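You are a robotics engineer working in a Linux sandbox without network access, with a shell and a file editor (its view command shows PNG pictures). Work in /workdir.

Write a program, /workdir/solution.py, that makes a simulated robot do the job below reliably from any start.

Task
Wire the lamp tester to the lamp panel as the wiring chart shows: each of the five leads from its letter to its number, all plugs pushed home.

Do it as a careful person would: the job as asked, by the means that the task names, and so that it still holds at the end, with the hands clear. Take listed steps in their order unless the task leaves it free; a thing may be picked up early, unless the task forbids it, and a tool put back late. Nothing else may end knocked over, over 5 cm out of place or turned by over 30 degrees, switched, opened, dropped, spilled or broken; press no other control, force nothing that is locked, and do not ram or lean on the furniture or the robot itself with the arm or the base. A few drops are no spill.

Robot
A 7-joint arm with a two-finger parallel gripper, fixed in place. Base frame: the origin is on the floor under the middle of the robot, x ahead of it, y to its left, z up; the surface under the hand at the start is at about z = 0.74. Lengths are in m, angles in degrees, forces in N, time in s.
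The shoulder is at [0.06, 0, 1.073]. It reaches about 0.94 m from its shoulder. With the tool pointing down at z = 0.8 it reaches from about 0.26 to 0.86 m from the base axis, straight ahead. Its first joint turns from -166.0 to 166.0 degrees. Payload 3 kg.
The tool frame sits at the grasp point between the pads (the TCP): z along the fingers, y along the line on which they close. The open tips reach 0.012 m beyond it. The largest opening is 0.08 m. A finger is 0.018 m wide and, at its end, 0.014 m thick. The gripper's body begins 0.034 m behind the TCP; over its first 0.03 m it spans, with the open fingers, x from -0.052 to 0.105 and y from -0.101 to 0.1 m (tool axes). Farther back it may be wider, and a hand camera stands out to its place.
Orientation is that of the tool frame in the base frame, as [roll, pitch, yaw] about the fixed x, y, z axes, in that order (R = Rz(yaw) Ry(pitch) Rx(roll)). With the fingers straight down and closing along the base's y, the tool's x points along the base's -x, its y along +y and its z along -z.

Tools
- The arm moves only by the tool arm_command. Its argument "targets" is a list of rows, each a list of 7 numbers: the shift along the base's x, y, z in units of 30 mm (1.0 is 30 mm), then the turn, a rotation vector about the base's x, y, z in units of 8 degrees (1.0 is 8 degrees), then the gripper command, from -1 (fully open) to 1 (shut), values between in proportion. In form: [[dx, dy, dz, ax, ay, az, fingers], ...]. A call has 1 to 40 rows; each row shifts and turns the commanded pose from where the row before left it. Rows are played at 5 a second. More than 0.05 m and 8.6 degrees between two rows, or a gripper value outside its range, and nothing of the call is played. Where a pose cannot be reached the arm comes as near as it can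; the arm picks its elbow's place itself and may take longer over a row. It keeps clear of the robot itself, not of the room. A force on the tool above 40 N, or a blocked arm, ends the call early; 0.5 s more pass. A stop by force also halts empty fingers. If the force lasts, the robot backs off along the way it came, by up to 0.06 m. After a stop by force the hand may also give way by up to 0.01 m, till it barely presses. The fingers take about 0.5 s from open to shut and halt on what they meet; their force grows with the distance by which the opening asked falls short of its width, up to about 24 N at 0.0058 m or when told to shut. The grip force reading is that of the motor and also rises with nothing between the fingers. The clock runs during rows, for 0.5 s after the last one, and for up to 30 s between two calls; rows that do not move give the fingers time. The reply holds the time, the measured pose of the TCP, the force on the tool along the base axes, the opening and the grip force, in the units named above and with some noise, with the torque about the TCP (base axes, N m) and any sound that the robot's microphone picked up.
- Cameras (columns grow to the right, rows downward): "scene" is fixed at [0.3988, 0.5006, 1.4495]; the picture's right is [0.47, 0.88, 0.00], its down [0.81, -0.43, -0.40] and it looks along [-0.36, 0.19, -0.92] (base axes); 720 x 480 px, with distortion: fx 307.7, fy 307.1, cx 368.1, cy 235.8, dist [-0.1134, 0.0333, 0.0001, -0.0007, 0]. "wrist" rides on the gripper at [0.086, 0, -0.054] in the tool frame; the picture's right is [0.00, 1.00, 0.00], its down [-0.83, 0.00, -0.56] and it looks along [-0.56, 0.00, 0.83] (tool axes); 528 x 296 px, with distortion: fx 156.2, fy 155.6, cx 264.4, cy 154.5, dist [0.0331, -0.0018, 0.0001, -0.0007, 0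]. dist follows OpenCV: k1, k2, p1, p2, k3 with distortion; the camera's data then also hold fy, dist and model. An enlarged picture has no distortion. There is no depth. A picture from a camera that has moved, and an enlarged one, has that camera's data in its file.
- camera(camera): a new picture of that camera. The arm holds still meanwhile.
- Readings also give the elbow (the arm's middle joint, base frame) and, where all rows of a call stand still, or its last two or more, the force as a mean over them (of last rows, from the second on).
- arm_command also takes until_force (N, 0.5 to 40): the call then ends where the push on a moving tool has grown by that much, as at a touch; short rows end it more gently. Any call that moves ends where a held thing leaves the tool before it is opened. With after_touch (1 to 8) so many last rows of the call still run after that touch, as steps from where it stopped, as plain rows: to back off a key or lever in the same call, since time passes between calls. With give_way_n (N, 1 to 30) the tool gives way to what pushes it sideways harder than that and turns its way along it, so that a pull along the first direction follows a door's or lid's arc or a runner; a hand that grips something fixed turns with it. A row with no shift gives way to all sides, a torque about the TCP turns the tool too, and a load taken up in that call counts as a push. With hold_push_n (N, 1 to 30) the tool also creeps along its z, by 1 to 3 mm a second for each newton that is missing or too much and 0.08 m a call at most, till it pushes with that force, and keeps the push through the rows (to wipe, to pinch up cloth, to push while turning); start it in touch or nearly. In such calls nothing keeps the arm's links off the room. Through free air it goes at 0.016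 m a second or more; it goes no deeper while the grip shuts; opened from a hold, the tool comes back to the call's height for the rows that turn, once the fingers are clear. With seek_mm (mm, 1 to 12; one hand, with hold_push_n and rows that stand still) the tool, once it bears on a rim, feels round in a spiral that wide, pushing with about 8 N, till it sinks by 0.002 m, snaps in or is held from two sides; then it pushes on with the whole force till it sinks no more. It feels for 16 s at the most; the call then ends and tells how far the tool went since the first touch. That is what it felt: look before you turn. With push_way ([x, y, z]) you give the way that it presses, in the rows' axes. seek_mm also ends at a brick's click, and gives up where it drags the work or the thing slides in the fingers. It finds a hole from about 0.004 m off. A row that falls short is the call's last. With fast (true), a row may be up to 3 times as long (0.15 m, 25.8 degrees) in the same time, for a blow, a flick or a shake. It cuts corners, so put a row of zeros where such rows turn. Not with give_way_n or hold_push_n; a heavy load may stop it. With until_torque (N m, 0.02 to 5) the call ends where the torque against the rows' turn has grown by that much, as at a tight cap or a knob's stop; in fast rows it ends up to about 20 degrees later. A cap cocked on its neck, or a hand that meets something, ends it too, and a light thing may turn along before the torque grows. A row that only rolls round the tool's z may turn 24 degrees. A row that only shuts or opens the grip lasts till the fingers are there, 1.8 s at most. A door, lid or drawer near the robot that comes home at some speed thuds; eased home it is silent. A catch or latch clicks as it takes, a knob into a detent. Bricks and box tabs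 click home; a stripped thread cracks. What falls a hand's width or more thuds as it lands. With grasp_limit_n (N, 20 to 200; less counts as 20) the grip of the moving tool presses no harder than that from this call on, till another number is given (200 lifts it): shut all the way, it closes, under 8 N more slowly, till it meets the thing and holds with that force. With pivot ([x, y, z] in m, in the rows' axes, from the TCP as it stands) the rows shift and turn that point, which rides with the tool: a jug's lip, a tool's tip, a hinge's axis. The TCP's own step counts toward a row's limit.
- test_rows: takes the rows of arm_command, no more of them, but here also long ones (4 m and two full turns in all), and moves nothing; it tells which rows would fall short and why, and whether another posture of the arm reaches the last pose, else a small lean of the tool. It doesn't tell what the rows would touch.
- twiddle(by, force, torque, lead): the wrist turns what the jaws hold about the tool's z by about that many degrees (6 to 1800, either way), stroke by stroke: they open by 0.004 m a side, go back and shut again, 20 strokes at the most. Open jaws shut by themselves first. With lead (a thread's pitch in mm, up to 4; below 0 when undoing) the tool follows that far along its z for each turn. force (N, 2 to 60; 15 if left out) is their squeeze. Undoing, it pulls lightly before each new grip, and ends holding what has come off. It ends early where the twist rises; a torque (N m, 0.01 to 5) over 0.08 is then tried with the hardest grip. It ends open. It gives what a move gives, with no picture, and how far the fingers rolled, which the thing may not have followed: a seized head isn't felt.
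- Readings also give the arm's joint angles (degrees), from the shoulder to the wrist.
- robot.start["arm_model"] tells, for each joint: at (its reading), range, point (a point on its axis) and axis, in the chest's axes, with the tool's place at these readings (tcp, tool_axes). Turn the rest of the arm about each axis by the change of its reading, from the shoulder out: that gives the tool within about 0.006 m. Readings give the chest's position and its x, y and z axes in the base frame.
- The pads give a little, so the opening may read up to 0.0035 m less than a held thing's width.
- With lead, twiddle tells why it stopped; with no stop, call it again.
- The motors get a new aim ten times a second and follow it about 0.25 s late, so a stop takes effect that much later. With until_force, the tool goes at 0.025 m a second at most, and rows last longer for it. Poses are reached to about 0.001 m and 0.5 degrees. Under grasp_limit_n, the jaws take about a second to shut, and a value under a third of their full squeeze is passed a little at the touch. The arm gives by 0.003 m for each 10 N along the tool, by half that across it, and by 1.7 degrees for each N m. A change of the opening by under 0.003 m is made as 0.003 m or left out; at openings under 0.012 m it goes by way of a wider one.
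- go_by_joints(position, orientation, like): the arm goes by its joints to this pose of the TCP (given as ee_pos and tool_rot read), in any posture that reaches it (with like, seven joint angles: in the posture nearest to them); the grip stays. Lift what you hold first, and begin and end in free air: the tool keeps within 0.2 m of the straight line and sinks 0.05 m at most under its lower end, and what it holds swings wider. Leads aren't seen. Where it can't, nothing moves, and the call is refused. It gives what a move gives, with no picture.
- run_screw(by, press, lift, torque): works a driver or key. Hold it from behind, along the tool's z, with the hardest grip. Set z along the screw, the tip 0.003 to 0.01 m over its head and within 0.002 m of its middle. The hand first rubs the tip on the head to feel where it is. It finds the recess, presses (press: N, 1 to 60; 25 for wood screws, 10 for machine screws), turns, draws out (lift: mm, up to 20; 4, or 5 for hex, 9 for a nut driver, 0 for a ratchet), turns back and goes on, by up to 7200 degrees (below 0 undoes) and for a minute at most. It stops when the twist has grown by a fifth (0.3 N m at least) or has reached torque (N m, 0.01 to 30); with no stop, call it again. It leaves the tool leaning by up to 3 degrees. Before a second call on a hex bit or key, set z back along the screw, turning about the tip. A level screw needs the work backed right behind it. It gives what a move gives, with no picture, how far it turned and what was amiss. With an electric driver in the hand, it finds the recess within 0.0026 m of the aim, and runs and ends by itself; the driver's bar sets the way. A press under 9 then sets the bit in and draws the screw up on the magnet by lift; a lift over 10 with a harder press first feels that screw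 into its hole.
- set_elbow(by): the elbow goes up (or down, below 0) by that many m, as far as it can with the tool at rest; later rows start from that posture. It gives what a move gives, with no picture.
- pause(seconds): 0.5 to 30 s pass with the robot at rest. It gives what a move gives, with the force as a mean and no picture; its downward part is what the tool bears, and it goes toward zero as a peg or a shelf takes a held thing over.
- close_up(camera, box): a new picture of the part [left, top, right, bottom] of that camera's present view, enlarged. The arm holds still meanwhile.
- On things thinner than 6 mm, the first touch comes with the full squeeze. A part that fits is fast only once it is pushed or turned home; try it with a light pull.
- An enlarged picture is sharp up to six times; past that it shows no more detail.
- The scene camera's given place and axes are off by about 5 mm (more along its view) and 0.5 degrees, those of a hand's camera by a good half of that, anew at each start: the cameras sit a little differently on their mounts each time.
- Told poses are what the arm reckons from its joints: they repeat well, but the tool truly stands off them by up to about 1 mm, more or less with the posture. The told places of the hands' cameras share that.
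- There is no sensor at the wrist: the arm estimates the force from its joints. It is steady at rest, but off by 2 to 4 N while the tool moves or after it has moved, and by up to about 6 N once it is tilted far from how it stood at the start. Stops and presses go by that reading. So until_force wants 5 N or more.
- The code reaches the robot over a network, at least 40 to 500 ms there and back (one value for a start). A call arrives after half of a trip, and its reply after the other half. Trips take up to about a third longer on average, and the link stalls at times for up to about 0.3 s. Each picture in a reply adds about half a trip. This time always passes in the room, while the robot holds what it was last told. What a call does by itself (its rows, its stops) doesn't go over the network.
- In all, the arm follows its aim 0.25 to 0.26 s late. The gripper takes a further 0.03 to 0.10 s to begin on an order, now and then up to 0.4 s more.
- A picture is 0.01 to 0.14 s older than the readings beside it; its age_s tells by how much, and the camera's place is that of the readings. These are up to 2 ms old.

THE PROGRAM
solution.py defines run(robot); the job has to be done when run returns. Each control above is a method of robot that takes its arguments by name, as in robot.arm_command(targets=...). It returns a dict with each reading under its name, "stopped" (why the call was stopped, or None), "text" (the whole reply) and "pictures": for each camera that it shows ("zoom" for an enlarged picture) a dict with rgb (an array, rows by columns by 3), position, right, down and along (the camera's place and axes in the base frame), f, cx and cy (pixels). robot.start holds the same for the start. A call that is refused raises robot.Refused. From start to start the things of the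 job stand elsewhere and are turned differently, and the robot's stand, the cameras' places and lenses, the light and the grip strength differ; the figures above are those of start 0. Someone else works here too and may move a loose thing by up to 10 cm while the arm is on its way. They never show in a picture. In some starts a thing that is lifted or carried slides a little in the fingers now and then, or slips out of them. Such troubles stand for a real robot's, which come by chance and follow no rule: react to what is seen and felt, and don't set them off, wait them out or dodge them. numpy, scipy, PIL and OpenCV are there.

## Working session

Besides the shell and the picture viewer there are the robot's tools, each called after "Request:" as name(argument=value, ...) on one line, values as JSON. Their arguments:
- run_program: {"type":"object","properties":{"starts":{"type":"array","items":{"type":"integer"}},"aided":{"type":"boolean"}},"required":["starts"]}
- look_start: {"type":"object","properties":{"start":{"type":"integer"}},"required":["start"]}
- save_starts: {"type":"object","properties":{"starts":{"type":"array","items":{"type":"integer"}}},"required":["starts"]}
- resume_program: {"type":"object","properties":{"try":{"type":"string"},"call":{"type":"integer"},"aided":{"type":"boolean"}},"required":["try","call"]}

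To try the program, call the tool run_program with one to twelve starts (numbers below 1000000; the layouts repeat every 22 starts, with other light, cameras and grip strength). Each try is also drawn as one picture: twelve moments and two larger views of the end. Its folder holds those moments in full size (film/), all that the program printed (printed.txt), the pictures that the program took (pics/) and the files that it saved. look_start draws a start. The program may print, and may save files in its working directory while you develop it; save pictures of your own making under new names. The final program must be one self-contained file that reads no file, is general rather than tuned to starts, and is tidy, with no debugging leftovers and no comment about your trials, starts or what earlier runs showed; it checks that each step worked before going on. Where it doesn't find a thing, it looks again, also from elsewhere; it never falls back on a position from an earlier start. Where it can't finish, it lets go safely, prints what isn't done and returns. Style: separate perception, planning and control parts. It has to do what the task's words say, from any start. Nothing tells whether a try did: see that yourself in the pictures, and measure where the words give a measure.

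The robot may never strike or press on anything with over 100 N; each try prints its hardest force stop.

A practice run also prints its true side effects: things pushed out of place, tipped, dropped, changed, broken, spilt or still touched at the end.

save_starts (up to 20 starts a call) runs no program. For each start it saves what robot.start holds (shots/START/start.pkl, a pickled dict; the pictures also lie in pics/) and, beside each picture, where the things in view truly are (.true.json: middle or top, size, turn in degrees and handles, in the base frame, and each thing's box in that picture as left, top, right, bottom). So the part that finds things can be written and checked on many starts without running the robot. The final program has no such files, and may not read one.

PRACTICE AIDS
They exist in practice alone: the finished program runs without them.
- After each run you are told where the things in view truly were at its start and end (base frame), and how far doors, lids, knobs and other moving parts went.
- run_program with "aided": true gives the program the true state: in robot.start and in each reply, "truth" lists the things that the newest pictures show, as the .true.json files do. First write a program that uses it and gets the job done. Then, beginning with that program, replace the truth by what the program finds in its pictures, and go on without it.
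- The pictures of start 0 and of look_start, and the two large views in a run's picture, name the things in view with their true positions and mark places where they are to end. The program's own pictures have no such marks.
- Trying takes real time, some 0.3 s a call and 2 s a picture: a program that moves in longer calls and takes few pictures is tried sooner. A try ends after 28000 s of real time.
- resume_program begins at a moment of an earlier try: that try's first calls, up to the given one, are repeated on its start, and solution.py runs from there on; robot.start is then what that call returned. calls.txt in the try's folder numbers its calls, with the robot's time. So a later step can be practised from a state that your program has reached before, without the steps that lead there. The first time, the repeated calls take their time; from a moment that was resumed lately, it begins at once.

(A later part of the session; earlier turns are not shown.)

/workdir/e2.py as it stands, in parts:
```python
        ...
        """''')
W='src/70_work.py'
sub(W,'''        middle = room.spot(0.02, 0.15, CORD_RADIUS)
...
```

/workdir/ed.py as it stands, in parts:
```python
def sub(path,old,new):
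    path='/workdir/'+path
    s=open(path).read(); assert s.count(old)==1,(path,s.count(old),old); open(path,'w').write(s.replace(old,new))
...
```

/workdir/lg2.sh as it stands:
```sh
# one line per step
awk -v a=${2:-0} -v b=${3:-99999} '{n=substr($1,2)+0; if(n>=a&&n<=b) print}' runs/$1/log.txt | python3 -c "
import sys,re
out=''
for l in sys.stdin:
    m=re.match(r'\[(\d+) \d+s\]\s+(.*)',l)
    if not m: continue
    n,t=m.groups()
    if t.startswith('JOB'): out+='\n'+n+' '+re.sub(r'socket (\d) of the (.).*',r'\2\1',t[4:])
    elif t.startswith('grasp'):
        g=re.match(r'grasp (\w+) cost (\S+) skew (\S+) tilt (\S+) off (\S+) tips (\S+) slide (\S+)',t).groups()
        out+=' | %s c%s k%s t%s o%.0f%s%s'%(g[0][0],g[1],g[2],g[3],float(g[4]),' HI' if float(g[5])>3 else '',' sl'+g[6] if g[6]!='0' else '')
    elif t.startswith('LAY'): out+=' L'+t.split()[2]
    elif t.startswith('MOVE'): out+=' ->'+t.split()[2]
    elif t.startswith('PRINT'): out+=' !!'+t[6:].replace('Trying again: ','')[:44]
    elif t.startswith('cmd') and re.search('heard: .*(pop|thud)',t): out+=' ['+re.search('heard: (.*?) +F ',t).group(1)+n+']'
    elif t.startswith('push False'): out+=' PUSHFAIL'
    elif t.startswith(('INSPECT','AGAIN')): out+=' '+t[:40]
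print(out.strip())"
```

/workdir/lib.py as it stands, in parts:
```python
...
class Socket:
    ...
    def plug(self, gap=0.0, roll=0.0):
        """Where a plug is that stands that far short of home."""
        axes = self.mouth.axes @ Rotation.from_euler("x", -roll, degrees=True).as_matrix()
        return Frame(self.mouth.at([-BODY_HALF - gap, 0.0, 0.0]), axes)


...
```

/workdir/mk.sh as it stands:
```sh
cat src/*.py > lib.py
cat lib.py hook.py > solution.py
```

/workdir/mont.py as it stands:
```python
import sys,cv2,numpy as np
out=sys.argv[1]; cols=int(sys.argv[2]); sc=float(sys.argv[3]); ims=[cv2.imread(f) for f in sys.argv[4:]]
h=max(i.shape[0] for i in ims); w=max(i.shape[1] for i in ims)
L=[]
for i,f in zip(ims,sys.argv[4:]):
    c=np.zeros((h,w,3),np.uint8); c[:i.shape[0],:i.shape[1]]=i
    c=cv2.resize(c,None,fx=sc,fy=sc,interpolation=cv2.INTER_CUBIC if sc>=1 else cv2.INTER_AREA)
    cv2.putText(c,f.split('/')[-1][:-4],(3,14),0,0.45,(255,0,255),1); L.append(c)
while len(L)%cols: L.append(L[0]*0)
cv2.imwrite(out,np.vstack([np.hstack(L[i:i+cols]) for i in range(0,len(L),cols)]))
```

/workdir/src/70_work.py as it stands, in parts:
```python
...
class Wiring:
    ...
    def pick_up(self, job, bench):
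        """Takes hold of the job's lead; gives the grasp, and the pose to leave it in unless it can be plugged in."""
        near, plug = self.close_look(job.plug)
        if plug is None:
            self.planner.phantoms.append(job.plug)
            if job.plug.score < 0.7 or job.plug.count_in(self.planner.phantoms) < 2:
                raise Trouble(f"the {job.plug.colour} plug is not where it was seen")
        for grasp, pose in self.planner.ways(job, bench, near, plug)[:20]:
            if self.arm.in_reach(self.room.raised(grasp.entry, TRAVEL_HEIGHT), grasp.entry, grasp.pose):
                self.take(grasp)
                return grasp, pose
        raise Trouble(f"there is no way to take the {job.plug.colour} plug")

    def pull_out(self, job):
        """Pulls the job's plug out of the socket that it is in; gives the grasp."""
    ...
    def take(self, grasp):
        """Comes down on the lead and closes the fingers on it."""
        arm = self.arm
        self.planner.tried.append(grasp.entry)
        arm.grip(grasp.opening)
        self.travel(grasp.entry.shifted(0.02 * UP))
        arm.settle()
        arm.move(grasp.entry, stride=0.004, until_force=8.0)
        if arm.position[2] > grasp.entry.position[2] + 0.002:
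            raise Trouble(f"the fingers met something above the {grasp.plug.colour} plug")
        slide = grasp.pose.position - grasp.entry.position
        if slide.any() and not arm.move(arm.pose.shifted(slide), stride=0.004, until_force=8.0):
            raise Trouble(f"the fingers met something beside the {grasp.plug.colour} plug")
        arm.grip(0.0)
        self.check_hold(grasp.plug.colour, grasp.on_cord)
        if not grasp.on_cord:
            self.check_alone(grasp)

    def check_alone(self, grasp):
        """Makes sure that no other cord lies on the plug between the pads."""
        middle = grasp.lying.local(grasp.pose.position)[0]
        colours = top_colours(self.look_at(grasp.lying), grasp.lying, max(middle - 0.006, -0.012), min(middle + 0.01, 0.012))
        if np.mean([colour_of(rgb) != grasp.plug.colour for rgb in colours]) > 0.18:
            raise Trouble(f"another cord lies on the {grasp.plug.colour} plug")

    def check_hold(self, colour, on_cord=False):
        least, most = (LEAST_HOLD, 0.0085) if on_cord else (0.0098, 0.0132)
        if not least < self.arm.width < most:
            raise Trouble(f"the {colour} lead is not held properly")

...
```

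Request:
run_program(starts=[84,82,74], aided=true)

```text
start 84: the program ran to its end; ended at 663 s after 402 calls; force stops 0; side effects: none; picture: runs/027_start84/film.png
truly, at the start (base frame, m): green lead middle [0.176, 0.343, 0.743]; green plug middle [0.071, 0.414, 0.746], turned -134.0 degrees; green plug middle [0.101, 0.445, 0.746], turned -134.0 degrees; white lead middle [0.254, 0.388, 0.743]; white plug middle [0.157, 0.469, 0.746], turned -140.0 degrees; white plug middle [0.19, 0.498, 0.746], turned -140.0 degrees; red lead middle [0.26, 0.503, 0.743]; red plug middle [0.168, 0.59, 0.746], turned -143.0 degrees; red plug middle [0.203, 0.616, 0.746], turned -143.0 degrees; blue lead middle [0.406, 0.542, 0.743]; blue plug middle [0.289, 0.591, 0.746], turned -122.0 degrees; blue plug middle [0.313, 0.628, 0.746], turned -122.0 degrees; yellow lead middle [0.354, 0.594, 0.743]; yellow plug middle [0.234, 0.651, 0.746], turned -126.0 degrees; yellow plug middle [0.27, 0.679, 0.746], turned -117.0 degrees
truly, at the end (base frame, m): green lead middle [0.176, 0.343, 0.743]; green plug middle [0.071, 0.414, 0.746], turned -134.0 degrees; green plug middle [0.101, 0.445, 0.746], turned -134.0 degrees; white lead middle [0.254, 0.388, 0.743]; white plug middle [0.157, 0.469, 0.746], turned -140.0 degrees; white plug middle [0.19, 0.498, 0.746], turned -140.0 degrees; red lead middle [0.174, 0.512, 0.766]; red plug middle [0.197, 0.679, 0.78], turned -135.0 degrees; red plug middle [0.011, 0.493, 0.78], turned 46.0 degrees; blue lead middle [0.38, 0.599, 0.751]; blue plug middle [0.302, 0.434, 0.746], turned -56.0 degrees; blue plug middle [0.278, 0.76, 0.78], turned -134.0 degrees; yellow lead middle [0.187, 0.505, 0.762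]; yellow plug middle [0.038, 0.52, 0.78], turned -135.0 degrees; yellow plug middle [0.17, 0.653, 0.78], turned -135.0 degrees; red end cap middle [0.357, 0.838, 0.747], turned -135.0 degrees
Trying again: another cord lies on the blue plug.
Trying again: another cord lies on the blue plug.
Trying again: another cord lies on the blue plug.
Trying again: another cord lies on the blue plug.
Trying again: another cord lies on the blue plug.
Trying again: another cord lies on the blue plug.
Trying again: another cord lies on the blue plug.
Trying again: another cord lies on the blue plug.
Trying again: another cord lies on the blue plug.
Trying again: another cord lies on the blue plug.
Trying again: another cord lies on the blue plug.
Trying again: another cord lies on the blue plug.
Trying again: another cord lies on the blue plug.
Trying again: another cord lies on the blue plug.
Not done: too many steps went wrong. Without a plug: socket 3 of the tester, socket 4 of the panel, socket 4 of the tester, socket 5 of the tester, socket 3 of the panel.
filled 5 calls 402 real 1176

start 82: the program ran to its end; ended at 385 s after 249 calls; force stops 0; side effects: none; picture: runs/027_start82/film.png
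truly, at the start (base frame, m): green lead middle [0.383, 0.34, 0.743]; green plug middle [0.284, 0.42, 0.746], turned -139.0 degrees; green plug middle [0.318, 0.449, 0.746], turned -138.0 degrees; white lead middle [0.386, 0.409, 0.743]; white plug middle [0.315, 0.514, 0.746], turned -156.0 degrees; white plug middle [0.355, 0.531, 0.746], turned -156.0 degrees; red lead middle [0.511, 0.518, 0.743]; red plug middle [0.396, 0.567, 0.746], turned -124.0 degrees; red plug middle [0.418, 0.606, 0.746], turned -121.0 degrees; blue lead middle [0.576, 0.485, 0.743]; blue plug middle [0.493, 0.58, 0.746], turned -146.0 degrees; blue plug middle [0.534, 0.606, 0.746], turned -148.0 degrees; yellow lead middle [0.558, 0.588, 0.744]; yellow plug middle [0.455, 0.659, 0.746], turned -137.0 degrees; yellow plug middle [0.484, 0.693, 0.746], turned -140.0 degrees
truly, at the end (base frame, m): green lead middle [0.383, 0.34, 0.743]; green plug middle [0.284, 0.42, 0.746], turned -139.0 degrees; green plug middle [0.318, 0.449, 0.746], turned -138.0 degrees; white lead middle [0.386, 0.409, 0.743]; white plug middle [0.315, 0.514, 0.746], turned -156.0 degrees; white plug middle [0.355, 0.531, 0.746], turned -156.0 degrees; red lead middle [0.511, 0.518, 0.743]; red plug middle [0.396, 0.567, 0.746], turned -125.0 degrees; red plug middle [0.418, 0.606, 0.746], turned -122.0 degrees; blue lead middle [0.568, 0.569, 0.759]; blue plug middle [0.49, 0.76, 0.779], turned -136.0 degrees; blue plug middle [0.508, 0.399, 0.746], turned 112.0 degrees; yellow lead middle [0.551, 0.578, 0.743]; yellow plug middle [0.457, 0.653, 0.746], turned -145.0 degrees; yellow plug middle [0.484, 0.693, 0.746], turned -140.0 degrees; red end cap middle [0.569, 0.838, 0.747], turned -135.0 degrees
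Trying again: another cord lies on the blue plug.
Trying again: another cord lies on the blue plug.
Trying again: another cord lies on the blue plug.
Trying again: another cord lies on the blue plug.
Trying again: another cord lies on the blue plug.
Trying again: another cord lies on the blue plug.
Trying again: another cord lies on the blue plug.
Trying again: another cord lies on the blue plug.
Trying again: another cord lies on the blue plug.
Trying again: another cord lies on the blue plug.
Trying again: another cord lies on the blue plug.
Trying again: another cord lies on the blue plug.
Trying again: another cord lies on the blue plug.
Trying again: another cord lies on the blue plug.
Not done: too many steps went wrong. Without a plug: socket 1 of the tester, socket 2 of the panel, socket 2 of the tester, socket 1 of the panel, socket 3 of the tester, socket 4 of the panel, socket 4 of the tester, socket 5 of the tester, socket 3 of the panel.
filled 1 calls 249 real 570

start 74: the program ran to its end; ended at 513 s after 340 calls; force stops 0; side effects: none; picture: runs/027_start74/film.png
truly, at the start (base frame, m): green lead middle [0.28, 0.397, 0.743]; green plug middle [0.155, 0.419, 0.746], turned -111.0 degrees; green plug middle [0.17, 0.46, 0.746], turned -108.0 degrees; white lead middle [0.301, 0.395, 0.745]; white plug middle [0.214, 0.485, 0.746], turned -142.0 degrees; white plug middle [0.249, 0.51, 0.746], turned -144.0 degrees; red lead middle [0.333, 0.334, 0.745]; red plug middle [0.238, 0.418, 0.746], turned -151.0 degrees; red plug middle [0.278, 0.448, 0.746], turned -139.0 degrees; blue lead middle [0.485, 0.537, 0.743]; blue plug middle [0.366, 0.58, 0.746], turned -119.0 degrees; blue plug middle [0.387, 0.618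, 0.746], turned -119.0 degrees; yellow lead middle [0.499, 0.663, 0.742]; yellow plug middle [0.382, 0.691, 0.746], turned -115.0 degrees; yellow plug middle [0.4, 0.731, 0.746], turned -115.0 degrees; wiring chart middle [0.035, 0.828, 0.873], turned 39.0 degrees
truly, at the end (base frame, m): green lead middle [0.449, 0.59, 0.754]; green plug middle [0.322, 0.733, 0.78], turned 46.0 degrees; green plug middle [0.39, 0.436, 0.746], turned 128.0 degrees; white lead middle [0.323, 0.567, 0.761]; white plug middle [0.189, 0.6, 0.78], turned -135.0 degrees; white plug middle [0.295, 0.706, 0.78], turned -135.0 degrees; red lead middle [0.286, 0.387, 0.746]; red plug middle [0.231, 0.529, 0.747], turned -151.0 degrees; red plug middle [0.278, 0.45, 0.746], turned -121.0 degrees; blue lead middle [0.485, 0.537, 0.743]; blue plug middle [0.366, 0.58, 0.746], turned -119.0 degrees; blue plug middle [0.387, 0.618, 0.746], turned -119.0 degrees; yellow lead middle [0.499, 0.663, 0.742]; yellow plug middle [0.382, 0.691, 0.746], turned -115.0 degrees; yellow plug middle [0.4, 0.731, 0.746], turned -115.0 degrees; red end cap middle [0.428, 0.838, 0.747], turned -135.0 degrees
Trying again: another cord lies on the green plug.
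Trying again: another cord lies on the green plug.
Trying again: another cord lies on the green plug.
Trying again: another cord lies on the green plug.
Trying again: another cord lies on the green plug.
Trying again: another cord lies on the green plug.
Trying again: another cord lies on the green plug.
Trying again: another cord lies on the green plug.
Trying again: another cord lies on the green plug.
Trying again: another cord lies on the green plug.
Trying again: another cord lies on the green plug.
Trying again: another cord lies on the green plug.
Trying again: another cord lies on the green plug.
Trying again: another cord lies on the green plug.
Not done: too many steps went wrong. Without a plug: socket 1 of the tester, socket 2 of the panel, socket 2 of the tester, socket 1 of the panel, socket 3 of the tester, socket 4 of the tester, socket 5 of the panel.
filled 3 calls 340 real 887
```

```bash
cd /workdir && grep -a "alone" runs/027_start84/log.txt | tail -3; grep -a "alone" runs/027_start74/log.txt | tail -2; grep -a film runs/027_start*/log.txt | cut -c6-160 | head -50; cat src/45_plugs.py | head -50; ls runs/027_start74/pics/*zoom.png | tail -1
```

```text
[368 613s]  alone [('b', 79), ('w', 65)]
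[384 637s]  alone [('b', 83), ('w', 61)]
[400 660s]  alone [('b', 83), ('w', 61)]
[322 489s]  alone [('g', 75), ('w', 69)]
[338 510s]  alone [('g', 72), ('w', 72)]
027_start74/log.txt:[43 61s]   film (54,56) 0.18 [('w', '(4,109)', 0.006), ('w', '(54,44)', 0.183)]
027_start74/log.txt:[45 67s]   film (54,55) 0.548 [('w', '(102,29)', 0.103), ('w', '(54,44)', 0.55)]
027_start74/log.txt:[47 71s]   film (66,257) 0.493 [('w', '(22,246)', 0.047), ('w', '(66,246)', 0.495)]
027_start74/log.txt:[49 76s]   film (66,258) 0.466 [('w', '(78,245)', 0.023), ('w', '(66,247)', 0.469)]
027_start74/log.txt:[51 79s]   film (231,296) 0.358 [('w', '(99,254)', 0.008), ('w', '(231,284)', 0.36)]
027_start74/log.txt:[104 172s]   film (-53,56) 0.18 [('g', '(-53,45)', 0.181), ('g', '(-21,83)', 0.006)]
027_start74/log.txt:[106 178s]   film (-54,55) 0.547 [('g', '(-54,44)', 0.548), ('g', '(-42,54)', 0.099)]
027_start74/log.txt:[108 182s]   film (66,257) 0.492 [('g', '(66,247)', 0.494), ('g', '(49,245)', 0.043)]
027_start74/log.txt:[110 187s]   film (66,257) 0.466 [('g', '(66,246)', 0.467), ('g', '(77,279)', 0.024)]
027_start74/log.txt:[112 190s]   film (232,296) 0.358 [('g', '(232,285)', 0.359), ('g', '(99,282)', 0.008)]
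027_start82/log.txt:[43 61s]   film (174,55) 0.18 [('b', '(175,41)', 0.18), ('b', '(229,155)', 0.006)]
027_start82/log.txt:[45 67s]   film (175,55) 0.548 [('b', '(175,41)', 0.547), ('b', '(211,108)', 0.095)]
027_start82/log.txt:[47 72s]   film (34,256) 0.492 [('b', '(34,242)', 0.491), ('b', '(39,296)', 0.036)]
027_start82/log.txt:[49 76s]   film (35,256) 0.466 [('b', '(35,243)', 0.465), ('b', '(46,286)', 0.022)]
027_start82/log.txt:[51 80s]   film (201,296) 0.359 [('b', '(200,282)', 0.357), ('b', '(55,291)', 0.006)]
027_start84/log.txt:[40 58s]   film (103,55) 0.181 [('r', '(102,43)', 0.182), ('r', '(152,63)', 0.006)]
027_start84/log.txt:[42 64s]   film (103,55) 0.549 [('r', '(102,43)', 0.549), ('r', '(155,47)', 0.096)]
027_start84/log.txt:[44 69s]   film (65,257) 0.493 [('r', '(65,245)', 0.494), ('r', '(91,252)', 0.037)]
027_start84/log.txt:[46 74s]   film (65,257) 0.467 [('r', '(65,245)', 0.468), ('r', '(89,259)', 0.023)]
027_start84/log.txt:[48 77s]   film (232,296) 0.359 [('r', '(232,284)', 0.36), ('r', '(108,277)', 0.006)]
027_start84/log.txt:[105 178s]   film (240,56) 0.181 [('y', '(187,60)', 0.006), ('y', '(240,44)', 0.182)]
027_start84/log.txt:[107 184s]   film (240,55) 0.548 [('y', '(184,42)', 0.098), ('y', '(240,43)', 0.549)]
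027_start84/log.txt:[109 189s]   film (64,257) 0.492 [('y', '(78,228)', 0.039), ('y', '(64,245)', 0.493)]
027_start84/log.txt:[111 194s]   film (64,256) 0.465 [('y', '(71,237)', 0.022), ('y', '(64,245)', 0.466)]
027_start84/log.txt:[113 198s]   film (231,296) 0.357 [('y', '(90,244)', 0.007), ('y', '(231,284)', 0.358)]
027_start84/log.txt:[169 295s]   film (205,55) 0.181 [('b', '(182,143)', 0.006), ('b', '(203,44)', 0.181)]
027_start84/log.txt:[171 301s]   film (204,55) 0.548 [('b', '(219,21)', 0.093), ('b', '(204,43)', 0.548)]
027_start84/log.txt:[173 306s]   film (64,256) 0.492 [('b', '(71,241)', 0.036), ('b', '(64,245)', 0.494)]
027_start84/log.txt:[175 311s]   film (64,256) 0.466 [('b', '(63,269)', 0.023), ('b', '(64,244)', 0.467)]
027_start84/log.txt:[177 315s]   film (230,295) 0.358 [('b', '(85,271)', 0.007), ('b', '(230,283)', 0.359)]
# ---- one plug from near by ------------------------------------------------------------

def colour_of(rgb):
    """The name of the lead's colour that these pixels are nearest to."""
    red, blue = hue_logs(np.median(np.reshape(rgb, (-1, 3)), axis=0))
    if np.hypot(red, blue) < 0.27:
        return "white"
    return min(HUES, key=lambda name: abs(wrap(heading_of([red, blue]) - HUES[name])))


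def top_colours(view, plug, back, front):
    """The colours that show on a plug's top, over a stretch of its length."""
    along, across = np.meshgrid(np.arange(back, front, 0.001), np.linspace(-0.004, 0.004, 9))
    return view.sample(plug.at(np.stack([along, across, 0.0 * along + PLUG_RADIUS], -1)))[0].reshape(-1, 3)


def plug_edges(eye):
    """Points on the edges of a plug that show from the eye, and how each edge runs there."""
    ahead = np.array([1.0, 0.0, 0.0])
    angles = np.radians(22.5 + 45.0 * np.arange(9))
    corners = np.column_stack([0 * angles, np.cos(angles), np.sin(angles)]) * PLUG_RADIUS / np.cos(angles[0])
    towards = (corners[:-1] + corners[1:]) @ eye / (2 * PLUG_RADIUS)
    facing, end = towards > PLUG_RADIUS, ahead * BODY_HALF
    lines = []
    for n in range(8):
        if facing[n] or facing[n - 1]:
            lines.append((corners[n] - end, corners[n] + end, 10))
        if facing[n]:
            lines += [(corners[n] + way * end, corners[n + 1] + way * end, 6) for way in (-1, 1)]
        elif eye[0] > 2 * BODY_HALF and towards[n] > -0.9 * np.linalg.norm(eye[1:]):
            lines.append((corners[n] + end, corners[n + 1] + end, 4))
    flank = np.cross(ahead, eye) / np.linalg.norm(eye[1:])
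    for side in (-flank, flank):
        lines += [(PIN_RADIUS * side + end, PIN_RADIUS * side + (PIN_END - 0.002) * ahead, 4),
                  (PIN_RADIUS * side + (PIN_END - 0.0015) * ahead, 0.0015 * side + PIN_END * ahead, 2),
                  (0.0036 * side - (BODY_HALF + 0.002) * ahead, 0.0028 * side + BOOT_END * ahead, 6)]
    points = [a + np.outer((np.arange(count) + 0.5) / count, b - a) for a, b, count in lines]
    runs = [np.tile((b - a) / np.linalg.norm(b - a), (count, 1)) for a, b, count in lines]
    return np.vstack(points), np.vstack(runs)


class PlugGauge:
    """Fits the edges of a plug to an enlarged picture, from where the plug is expected.

    Five terms tell how the plug differs from that: its shift ahead, left and up, how far
    its pin is tipped up and how far it is turned to the left.
    """
    GRAIN = np.array([0.0006, 0.0005, 0.002, 4.0, 3.0])

    def __init__(self, view, expected):
runs/027_start74/pics/378_zoom.png
```

```bash
cd /workdir && python3 mont.py v/a.png 2 0.8 runs/027_start74/pics/378_zoom.png $(ls runs/027_start84/pics/*zoom.png | tail -1)
```

```text
(no output)
```

View /workdir/v/a.png

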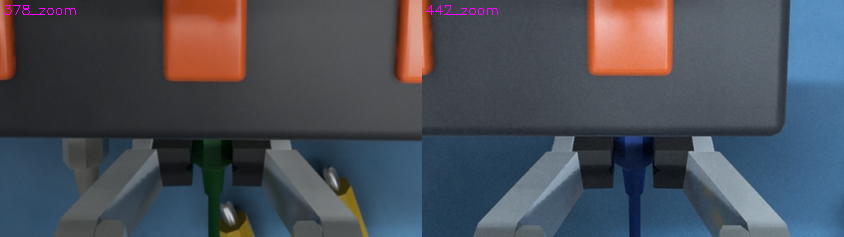

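```bash
cd /workdir && python3 - <<'E'
from ed import *
W='src/70_work.py'
sub(W,"""        self.check_hold(grasp.plug.colour, grasp.on_cord)
        if not grasp.on_cord:
            self.check_alone(grasp)
""","""        self.check_hold(grasp.plug.colour, grasp.on_cord)
""")
sub(W,"""                self.take(grasp)
                return grasp, pose
""","""                self.take(grasp)
                if not grasp.on_cord:
                    self.check_alone(grasp)
                return grasp, pose
""")
E
sed -i 's/^FILM=1/FILM=0/' hook.py; sh mk.sh
```

```text
(no output)
```

Request:
run_program(starts=[84,82,74,68], aided=true)

```text
start 84: the program ran to its end; ended at 788 s after 420 calls; force stops 0; side effects: none; picture: runs/028_start84/film.png
truly, at the start (base frame, m): green lead middle [0.176, 0.343, 0.743]; green plug middle [0.071, 0.414, 0.746], turned -134.0 degrees; green plug middle [0.101, 0.445, 0.746], turned -134.0 degrees; white lead middle [0.254, 0.388, 0.743]; white plug middle [0.157, 0.469, 0.746], turned -140.0 degrees; white plug middle [0.19, 0.498, 0.746], turned -140.0 degrees; red lead middle [0.26, 0.503, 0.743]; red plug middle [0.168, 0.59, 0.746], turned -143.0 degrees; red plug middle [0.203, 0.616, 0.746], turned -143.0 degrees; blue lead middle [0.406, 0.542, 0.743]; blue plug middle [0.289, 0.591, 0.746], turned -122.0 degrees; blue plug middle [0.313, 0.628, 0.746], turned -122.0 degrees; yellow lead middle [0.354, 0.594, 0.743]; yellow plug middle [0.234, 0.651, 0.746], turned -126.0 degrees; yellow plug middle [0.27, 0.679, 0.746], turned -117.0 degrees
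truly, at the end (base frame, m): green lead middle [0.229, 0.566, 0.771]; green plug middle [0.251, 0.733, 0.78], turned -135.0 degrees; green plug middle [0.064, 0.546, 0.78], turned 45.0 degrees; white lead middle [0.26, 0.575, 0.759]; white plug middle [0.118, 0.6, 0.78], turned -135.0 degrees; white plug middle [0.224, 0.706, 0.78], turned -135.0 degrees; red lead middle [0.174, 0.513, 0.76]; red plug middle [0.197, 0.679, 0.78], turned -135.0 degrees; red plug middle [0.011, 0.493, 0.78], turned 45.0 degrees; blue lead middle [0.26, 0.596, 0.761]; blue plug middle [0.091, 0.573, 0.78], turned -135.0 degrees; blue plug middle [0.278, 0.76, 0.78], turned -135.0 degrees; yellow lead middle [0.185, 0.504, 0.759]; yellow plug middle [0.038, 0.52, 0.78], turned -135.0 degrees; yellow plug middle [0.17, 0.652, 0.78], turned -135.0 degrees; brake washer middle [0.452, 0.743, 0.744], turned 45.0 degrees
All five leads are plugged in as the chart shows.
filled 10 calls 420 real 1466

start 82: the program ran to its end; ended at 824 s after 443 calls; force stops 0; side effects: none; picture: runs/028_start82/film.png
truly, at the start (base frame, m): green lead middle [0.383, 0.34, 0.743]; green plug middle [0.284, 0.42, 0.746], turned -139.0 degrees; green plug middle [0.318, 0.449, 0.746], turned -138.0 degrees; white lead middle [0.386, 0.409, 0.743]; white plug middle [0.315, 0.514, 0.746], turned -156.0 degrees; white plug middle [0.355, 0.531, 0.746], turned -156.0 degrees; red lead middle [0.511, 0.518, 0.743]; red plug middle [0.396, 0.567, 0.746], turned -124.0 degrees; red plug middle [0.418, 0.606, 0.746], turned -121.0 degrees; blue lead middle [0.576, 0.485, 0.743]; blue plug middle [0.493, 0.58, 0.746], turned -146.0 degrees; blue plug middle [0.534, 0.606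, 0.746], turned -148.0 degrees; yellow lead middle [0.558, 0.588, 0.744]; yellow plug middle [0.455, 0.659, 0.746], turned -137.0 degrees; yellow plug middle [0.484, 0.693, 0.746], turned -140.0 degrees
truly, at the end (base frame, m): green lead middle [0.441, 0.563, 0.768]; green plug middle [0.463, 0.733, 0.78], turned 45.0 degrees; green plug middle [0.277, 0.546, 0.78], turned 45.0 degrees; white lead middle [0.461, 0.565, 0.765]; white plug middle [0.437, 0.706, 0.78], turned -135.0 degrees; white plug middle [0.331, 0.6, 0.78], turned 45.0 degrees; red lead middle [0.389, 0.516, 0.758]; red plug middle [0.41, 0.679, 0.78], turned -135.0 degrees; red plug middle [0.223, 0.493, 0.78], turned 79.0 degrees; blue lead middle [0.466, 0.601, 0.759]; blue plug middle [0.49, 0.76, 0.78], turned -135.0 degrees; blue plug middle [0.304, 0.573, 0.78], turned -135.0 degrees; yellow lead middle [0.396, 0.504, 0.766]; yellow plug middle [0.383, 0.653, 0.78], turned -135.0 degrees; yellow plug middle [0.25, 0.52, 0.78], turned 45.0 degrees; brake washer middle [0.665, 0.742, 0.744], turned 45.0 degrees
All five leads are plugged in as the chart shows.
filled 10 calls 443 real 1589

start 74: the program ran to its end; ended at 767 s after 420 calls; force stops 0; side effects: none; picture: runs/028_start74/film.png
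truly, at the start (base frame, m): green lead middle [0.28, 0.397, 0.743]; green plug middle [0.155, 0.419, 0.746], turned -111.0 degrees; green plug middle [0.17, 0.46, 0.746], turned -108.0 degrees; white lead middle [0.301, 0.395, 0.745]; white plug middle [0.214, 0.485, 0.746], turned -142.0 degrees; white plug middle [0.249, 0.51, 0.746], turned -144.0 degrees; red lead middle [0.333, 0.334, 0.745]; red plug middle [0.238, 0.418, 0.746], turned -151.0 degrees; red plug middle [0.278, 0.448, 0.746], turned -139.0 degrees; blue lead middle [0.485, 0.537, 0.743]; blue plug middle [0.366, 0.58, 0.746], turned -119.0 degrees; blue plug middle [0.387, 0.618, 0.746], turned -119.0 degrees; yellow lead middle [0.499, 0.663, 0.742]; yellow plug middle [0.382, 0.691, 0.746], turned -115.0 degrees; yellow plug middle [0.4, 0.731, 0.746], turned -115.0 degrees; wiring chart middle [0.035, 0.828, 0.873], turned 39.0 degrees
truly, at the end (base frame, m): green lead middle [0.298, 0.564, 0.763]; green plug middle [0.322, 0.733, 0.78], turned 45.0 degrees; green plug middle [0.135, 0.546, 0.78], turned 45.0 degrees; white lead middle [0.318, 0.564, 0.757]; white plug middle [0.189, 0.6, 0.78], turned -135.0 degrees; white plug middle [0.295, 0.706, 0.78], turned -135.0 degrees; red lead middle [0.249, 0.514, 0.76]; red plug middle [0.082, 0.493, 0.78], turned -135.0 degrees; red plug middle [0.268, 0.679, 0.78], turned -135.0 degrees; blue lead middle [0.331, 0.594, 0.765]; blue plug middle [0.162, 0.573, 0.78], turned -135.0 degrees; blue plug middle [0.349, 0.76, 0.78], turned -135.0 degrees; yellow lead middle [0.24, 0.497, 0.765]; yellow plug middle [0.241, 0.652, 0.78], turned -135.0 degrees; yellow plug middle [0.108, 0.52, 0.78], turned 45.0 degrees; brake washer middle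 [0.523, 0.742, 0.744], turned 45.0 degrees
All five leads are plugged in as the chart shows.
filled 10 calls 420 real 1462

start 68: the program ran to its end; ended at 947 s after 460 calls; force stops 0; side effects: none; picture: runs/028_start68/film.png
truly, at the start (base frame, m): green lead middle [0.267, 0.261, 0.742]; green plug middle [0.193, 0.363, 0.746], turned -154.0 degrees; green plug middle [0.232, 0.383, 0.746], turned -154.0 degrees; white lead middle [0.307, 0.425, 0.743]; white plug middle [0.188, 0.469, 0.746], turned -119.0 degrees; white plug middle [0.211, 0.505, 0.746], turned -123.0 degrees; red lead middle [0.356, 0.438, 0.743]; red plug middle [0.263, 0.526, 0.746], turned -140.0 degrees; red plug middle [0.299, 0.552, 0.746], turned -144.0 degrees; blue lead middle [0.451, 0.576, 0.743]; blue plug middle [0.335, 0.626, 0.746], turned -123.0 degrees; blue plug middle [0.359, 0.663, 0.746], turned -123.0 degrees; yellow lead middle [0.515, 0.637, 0.743]; yellow plug middle [0.422, 0.7, 0.746], turned -112.0 degrees; yellow plug middle [0.438, 0.741, 0.746], turned -112.0 degrees; wiring chart middle [0.048, 0.792, 0.873], turned 46.0 degrees
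truly, at the end (base frame, m): green lead middle [0.334, 0.53, 0.76]; green plug middle [0.357, 0.698, 0.78], turned -135.0 degrees; green plug middle [0.171, 0.511, 0.78], turned 45.0 degrees; white lead middle [0.352, 0.526, 0.765]; white plug middle [0.33, 0.671, 0.78], turned 45.0 degrees; white plug middle [0.224, 0.565, 0.78], turned 45.0 degrees; red lead middle [0.287, 0.481, 0.76]; red plug middle [0.117, 0.457, 0.78], turned -135.0 degrees; red plug middle [0.304, 0.644, 0.78], turned -135.0 degrees; blue lead middle [0.364, 0.558, 0.76]; blue plug middle [0.198, 0.538, 0.78], turned -135.0 degrees; blue plug middle [0.384, 0.725, 0.78], turned -135.0 degrees; yellow lead middle [0.288, 0.474, 0.772]; yellow plug middle [0.277, 0.617, 0.78], turned -135.0 degrees; yellow plug middle [0.144, 0.484, 0.78], turned 45.0 degrees; brake washer middle [0.559, 0.707, 0.744], turned 45.0 degrees
Trying again: what the fingers hold is not a green plug.
All five leads are plugged in as the chart shows.
filled 10 calls 460 real 1668
```

```bash
cd /workdir; rm -rf src_028; cp -r src src_028; cat > lg3.sh <<'E'
# only the steps that are out of the ordinary
for r in runs/$1*; do b=$(basename $r); echo "== $b $(sh lg2.sh $b | wc -l) steps; far plugs at d: $(sh lg2.sh $b | grep -v PULL | grep -oP '^\d+ \w+\(-?\d+,\K\d+(?=\)h\S+ t\d)' | tr '\n' ' ')"; sh lg2.sh $b | sed 's/INSPECT True !!All five.*//' | grep -vP '^\d+ \S+ [tp]\d \| b c0\.[0-4]\d k\S+ t\d+ o\S+( sl\d+)?( L\S+)? *$' | cut -c1-230 | head -${2:-16}; done
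E
sh lg3.sh 028; grep -a -B3 "not a green" runs/028_start68/log.txt | cut -c1-200
```

```text
== 028_start68 14 steps; far plugs at d: 272 251 259 243 273 
120 blue(302,14)h0s1.00PULL p5 | b c0.00 k0 t29 o-6 HI [pop129] L(123,260)
240 green(-49,148)h-20s0.89 p4 | b c0.00 k0 t29 o-6 L(43,260) !!what the fingers hold is not a green plug. w
300 green(264,14)h0s1.00PULL p4 | b c0.00 k0 t29 o-6 HI [pop305] L(43,260)
353 yellow(356,37)h21s0.83 p1 | C c0.58 k9 t0 o-168 ->(333,120)
== 028_start74 12 steps; far plugs at d: 285 244 262 270 263 
125 green(264,14)h0s1.00PULL p4 | b c0.00 k0 t29 o-6 HI [pop131] L(133,270)
331 blue(302,14)h0s1.00PULL p5 | b c0.00 k0 t29 o-6 HI [pop340] L(83,270)
== 028_start82 13 steps; far plugs at d: 293 249 275 262 300 
28 blue(177,142)h-12s0.93 p5 | b c0.64 k0 t29 o-6 HI sl10 L(53,280)
63 blue(302,14)h0s1.00PULL p5 | b c0.00 k0 t29 o-6 HI [pop72] L(53,280)
155 red(-6,249)h132s0.93 t1 | b c0.49 k-12 t29 o-8 HI
242 yellow(212,63)h4s0.90 p1 | C c0.50 k-13 t0 o-143 ->(223,210)
296 green(264,14)h0s1.00PULL p4 | b c0.00 k0 t29 o-6 HI [pop305] L(103,280)
== 028_start84 12 steps; far plugs at d: 289 263 255 255 294 
188 blue(302,14)h-0s1.00PULL p5 | b c0.00 k0 t29 o-6 HI [pop194] L(133,260)
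333 green(264,14)h-0s1.00PULL p4 | b c0.00 k0 t29 o-6 HI [pop342] L(63,270)
[251 510s]  alone [('g', 144)]
[251 510s]  LAY to (43,260)
[259 542s]  gauge [-6.1 -0.  -0.2 17.8 -1.4] 0.28 green truth (array([-16.5,   1. ,  -9.4]), -1, 127)
[259 542s] PRINT Trying again: what the fingers hold is not a green plug. w 0.0108
```

```bash
cd /workdir && sed -i "s/^FORCE=.*/FORCE=set()/" hook.py && sh mk.sh && cp lib.py sol_keep.py
```

```text
(no output)
```

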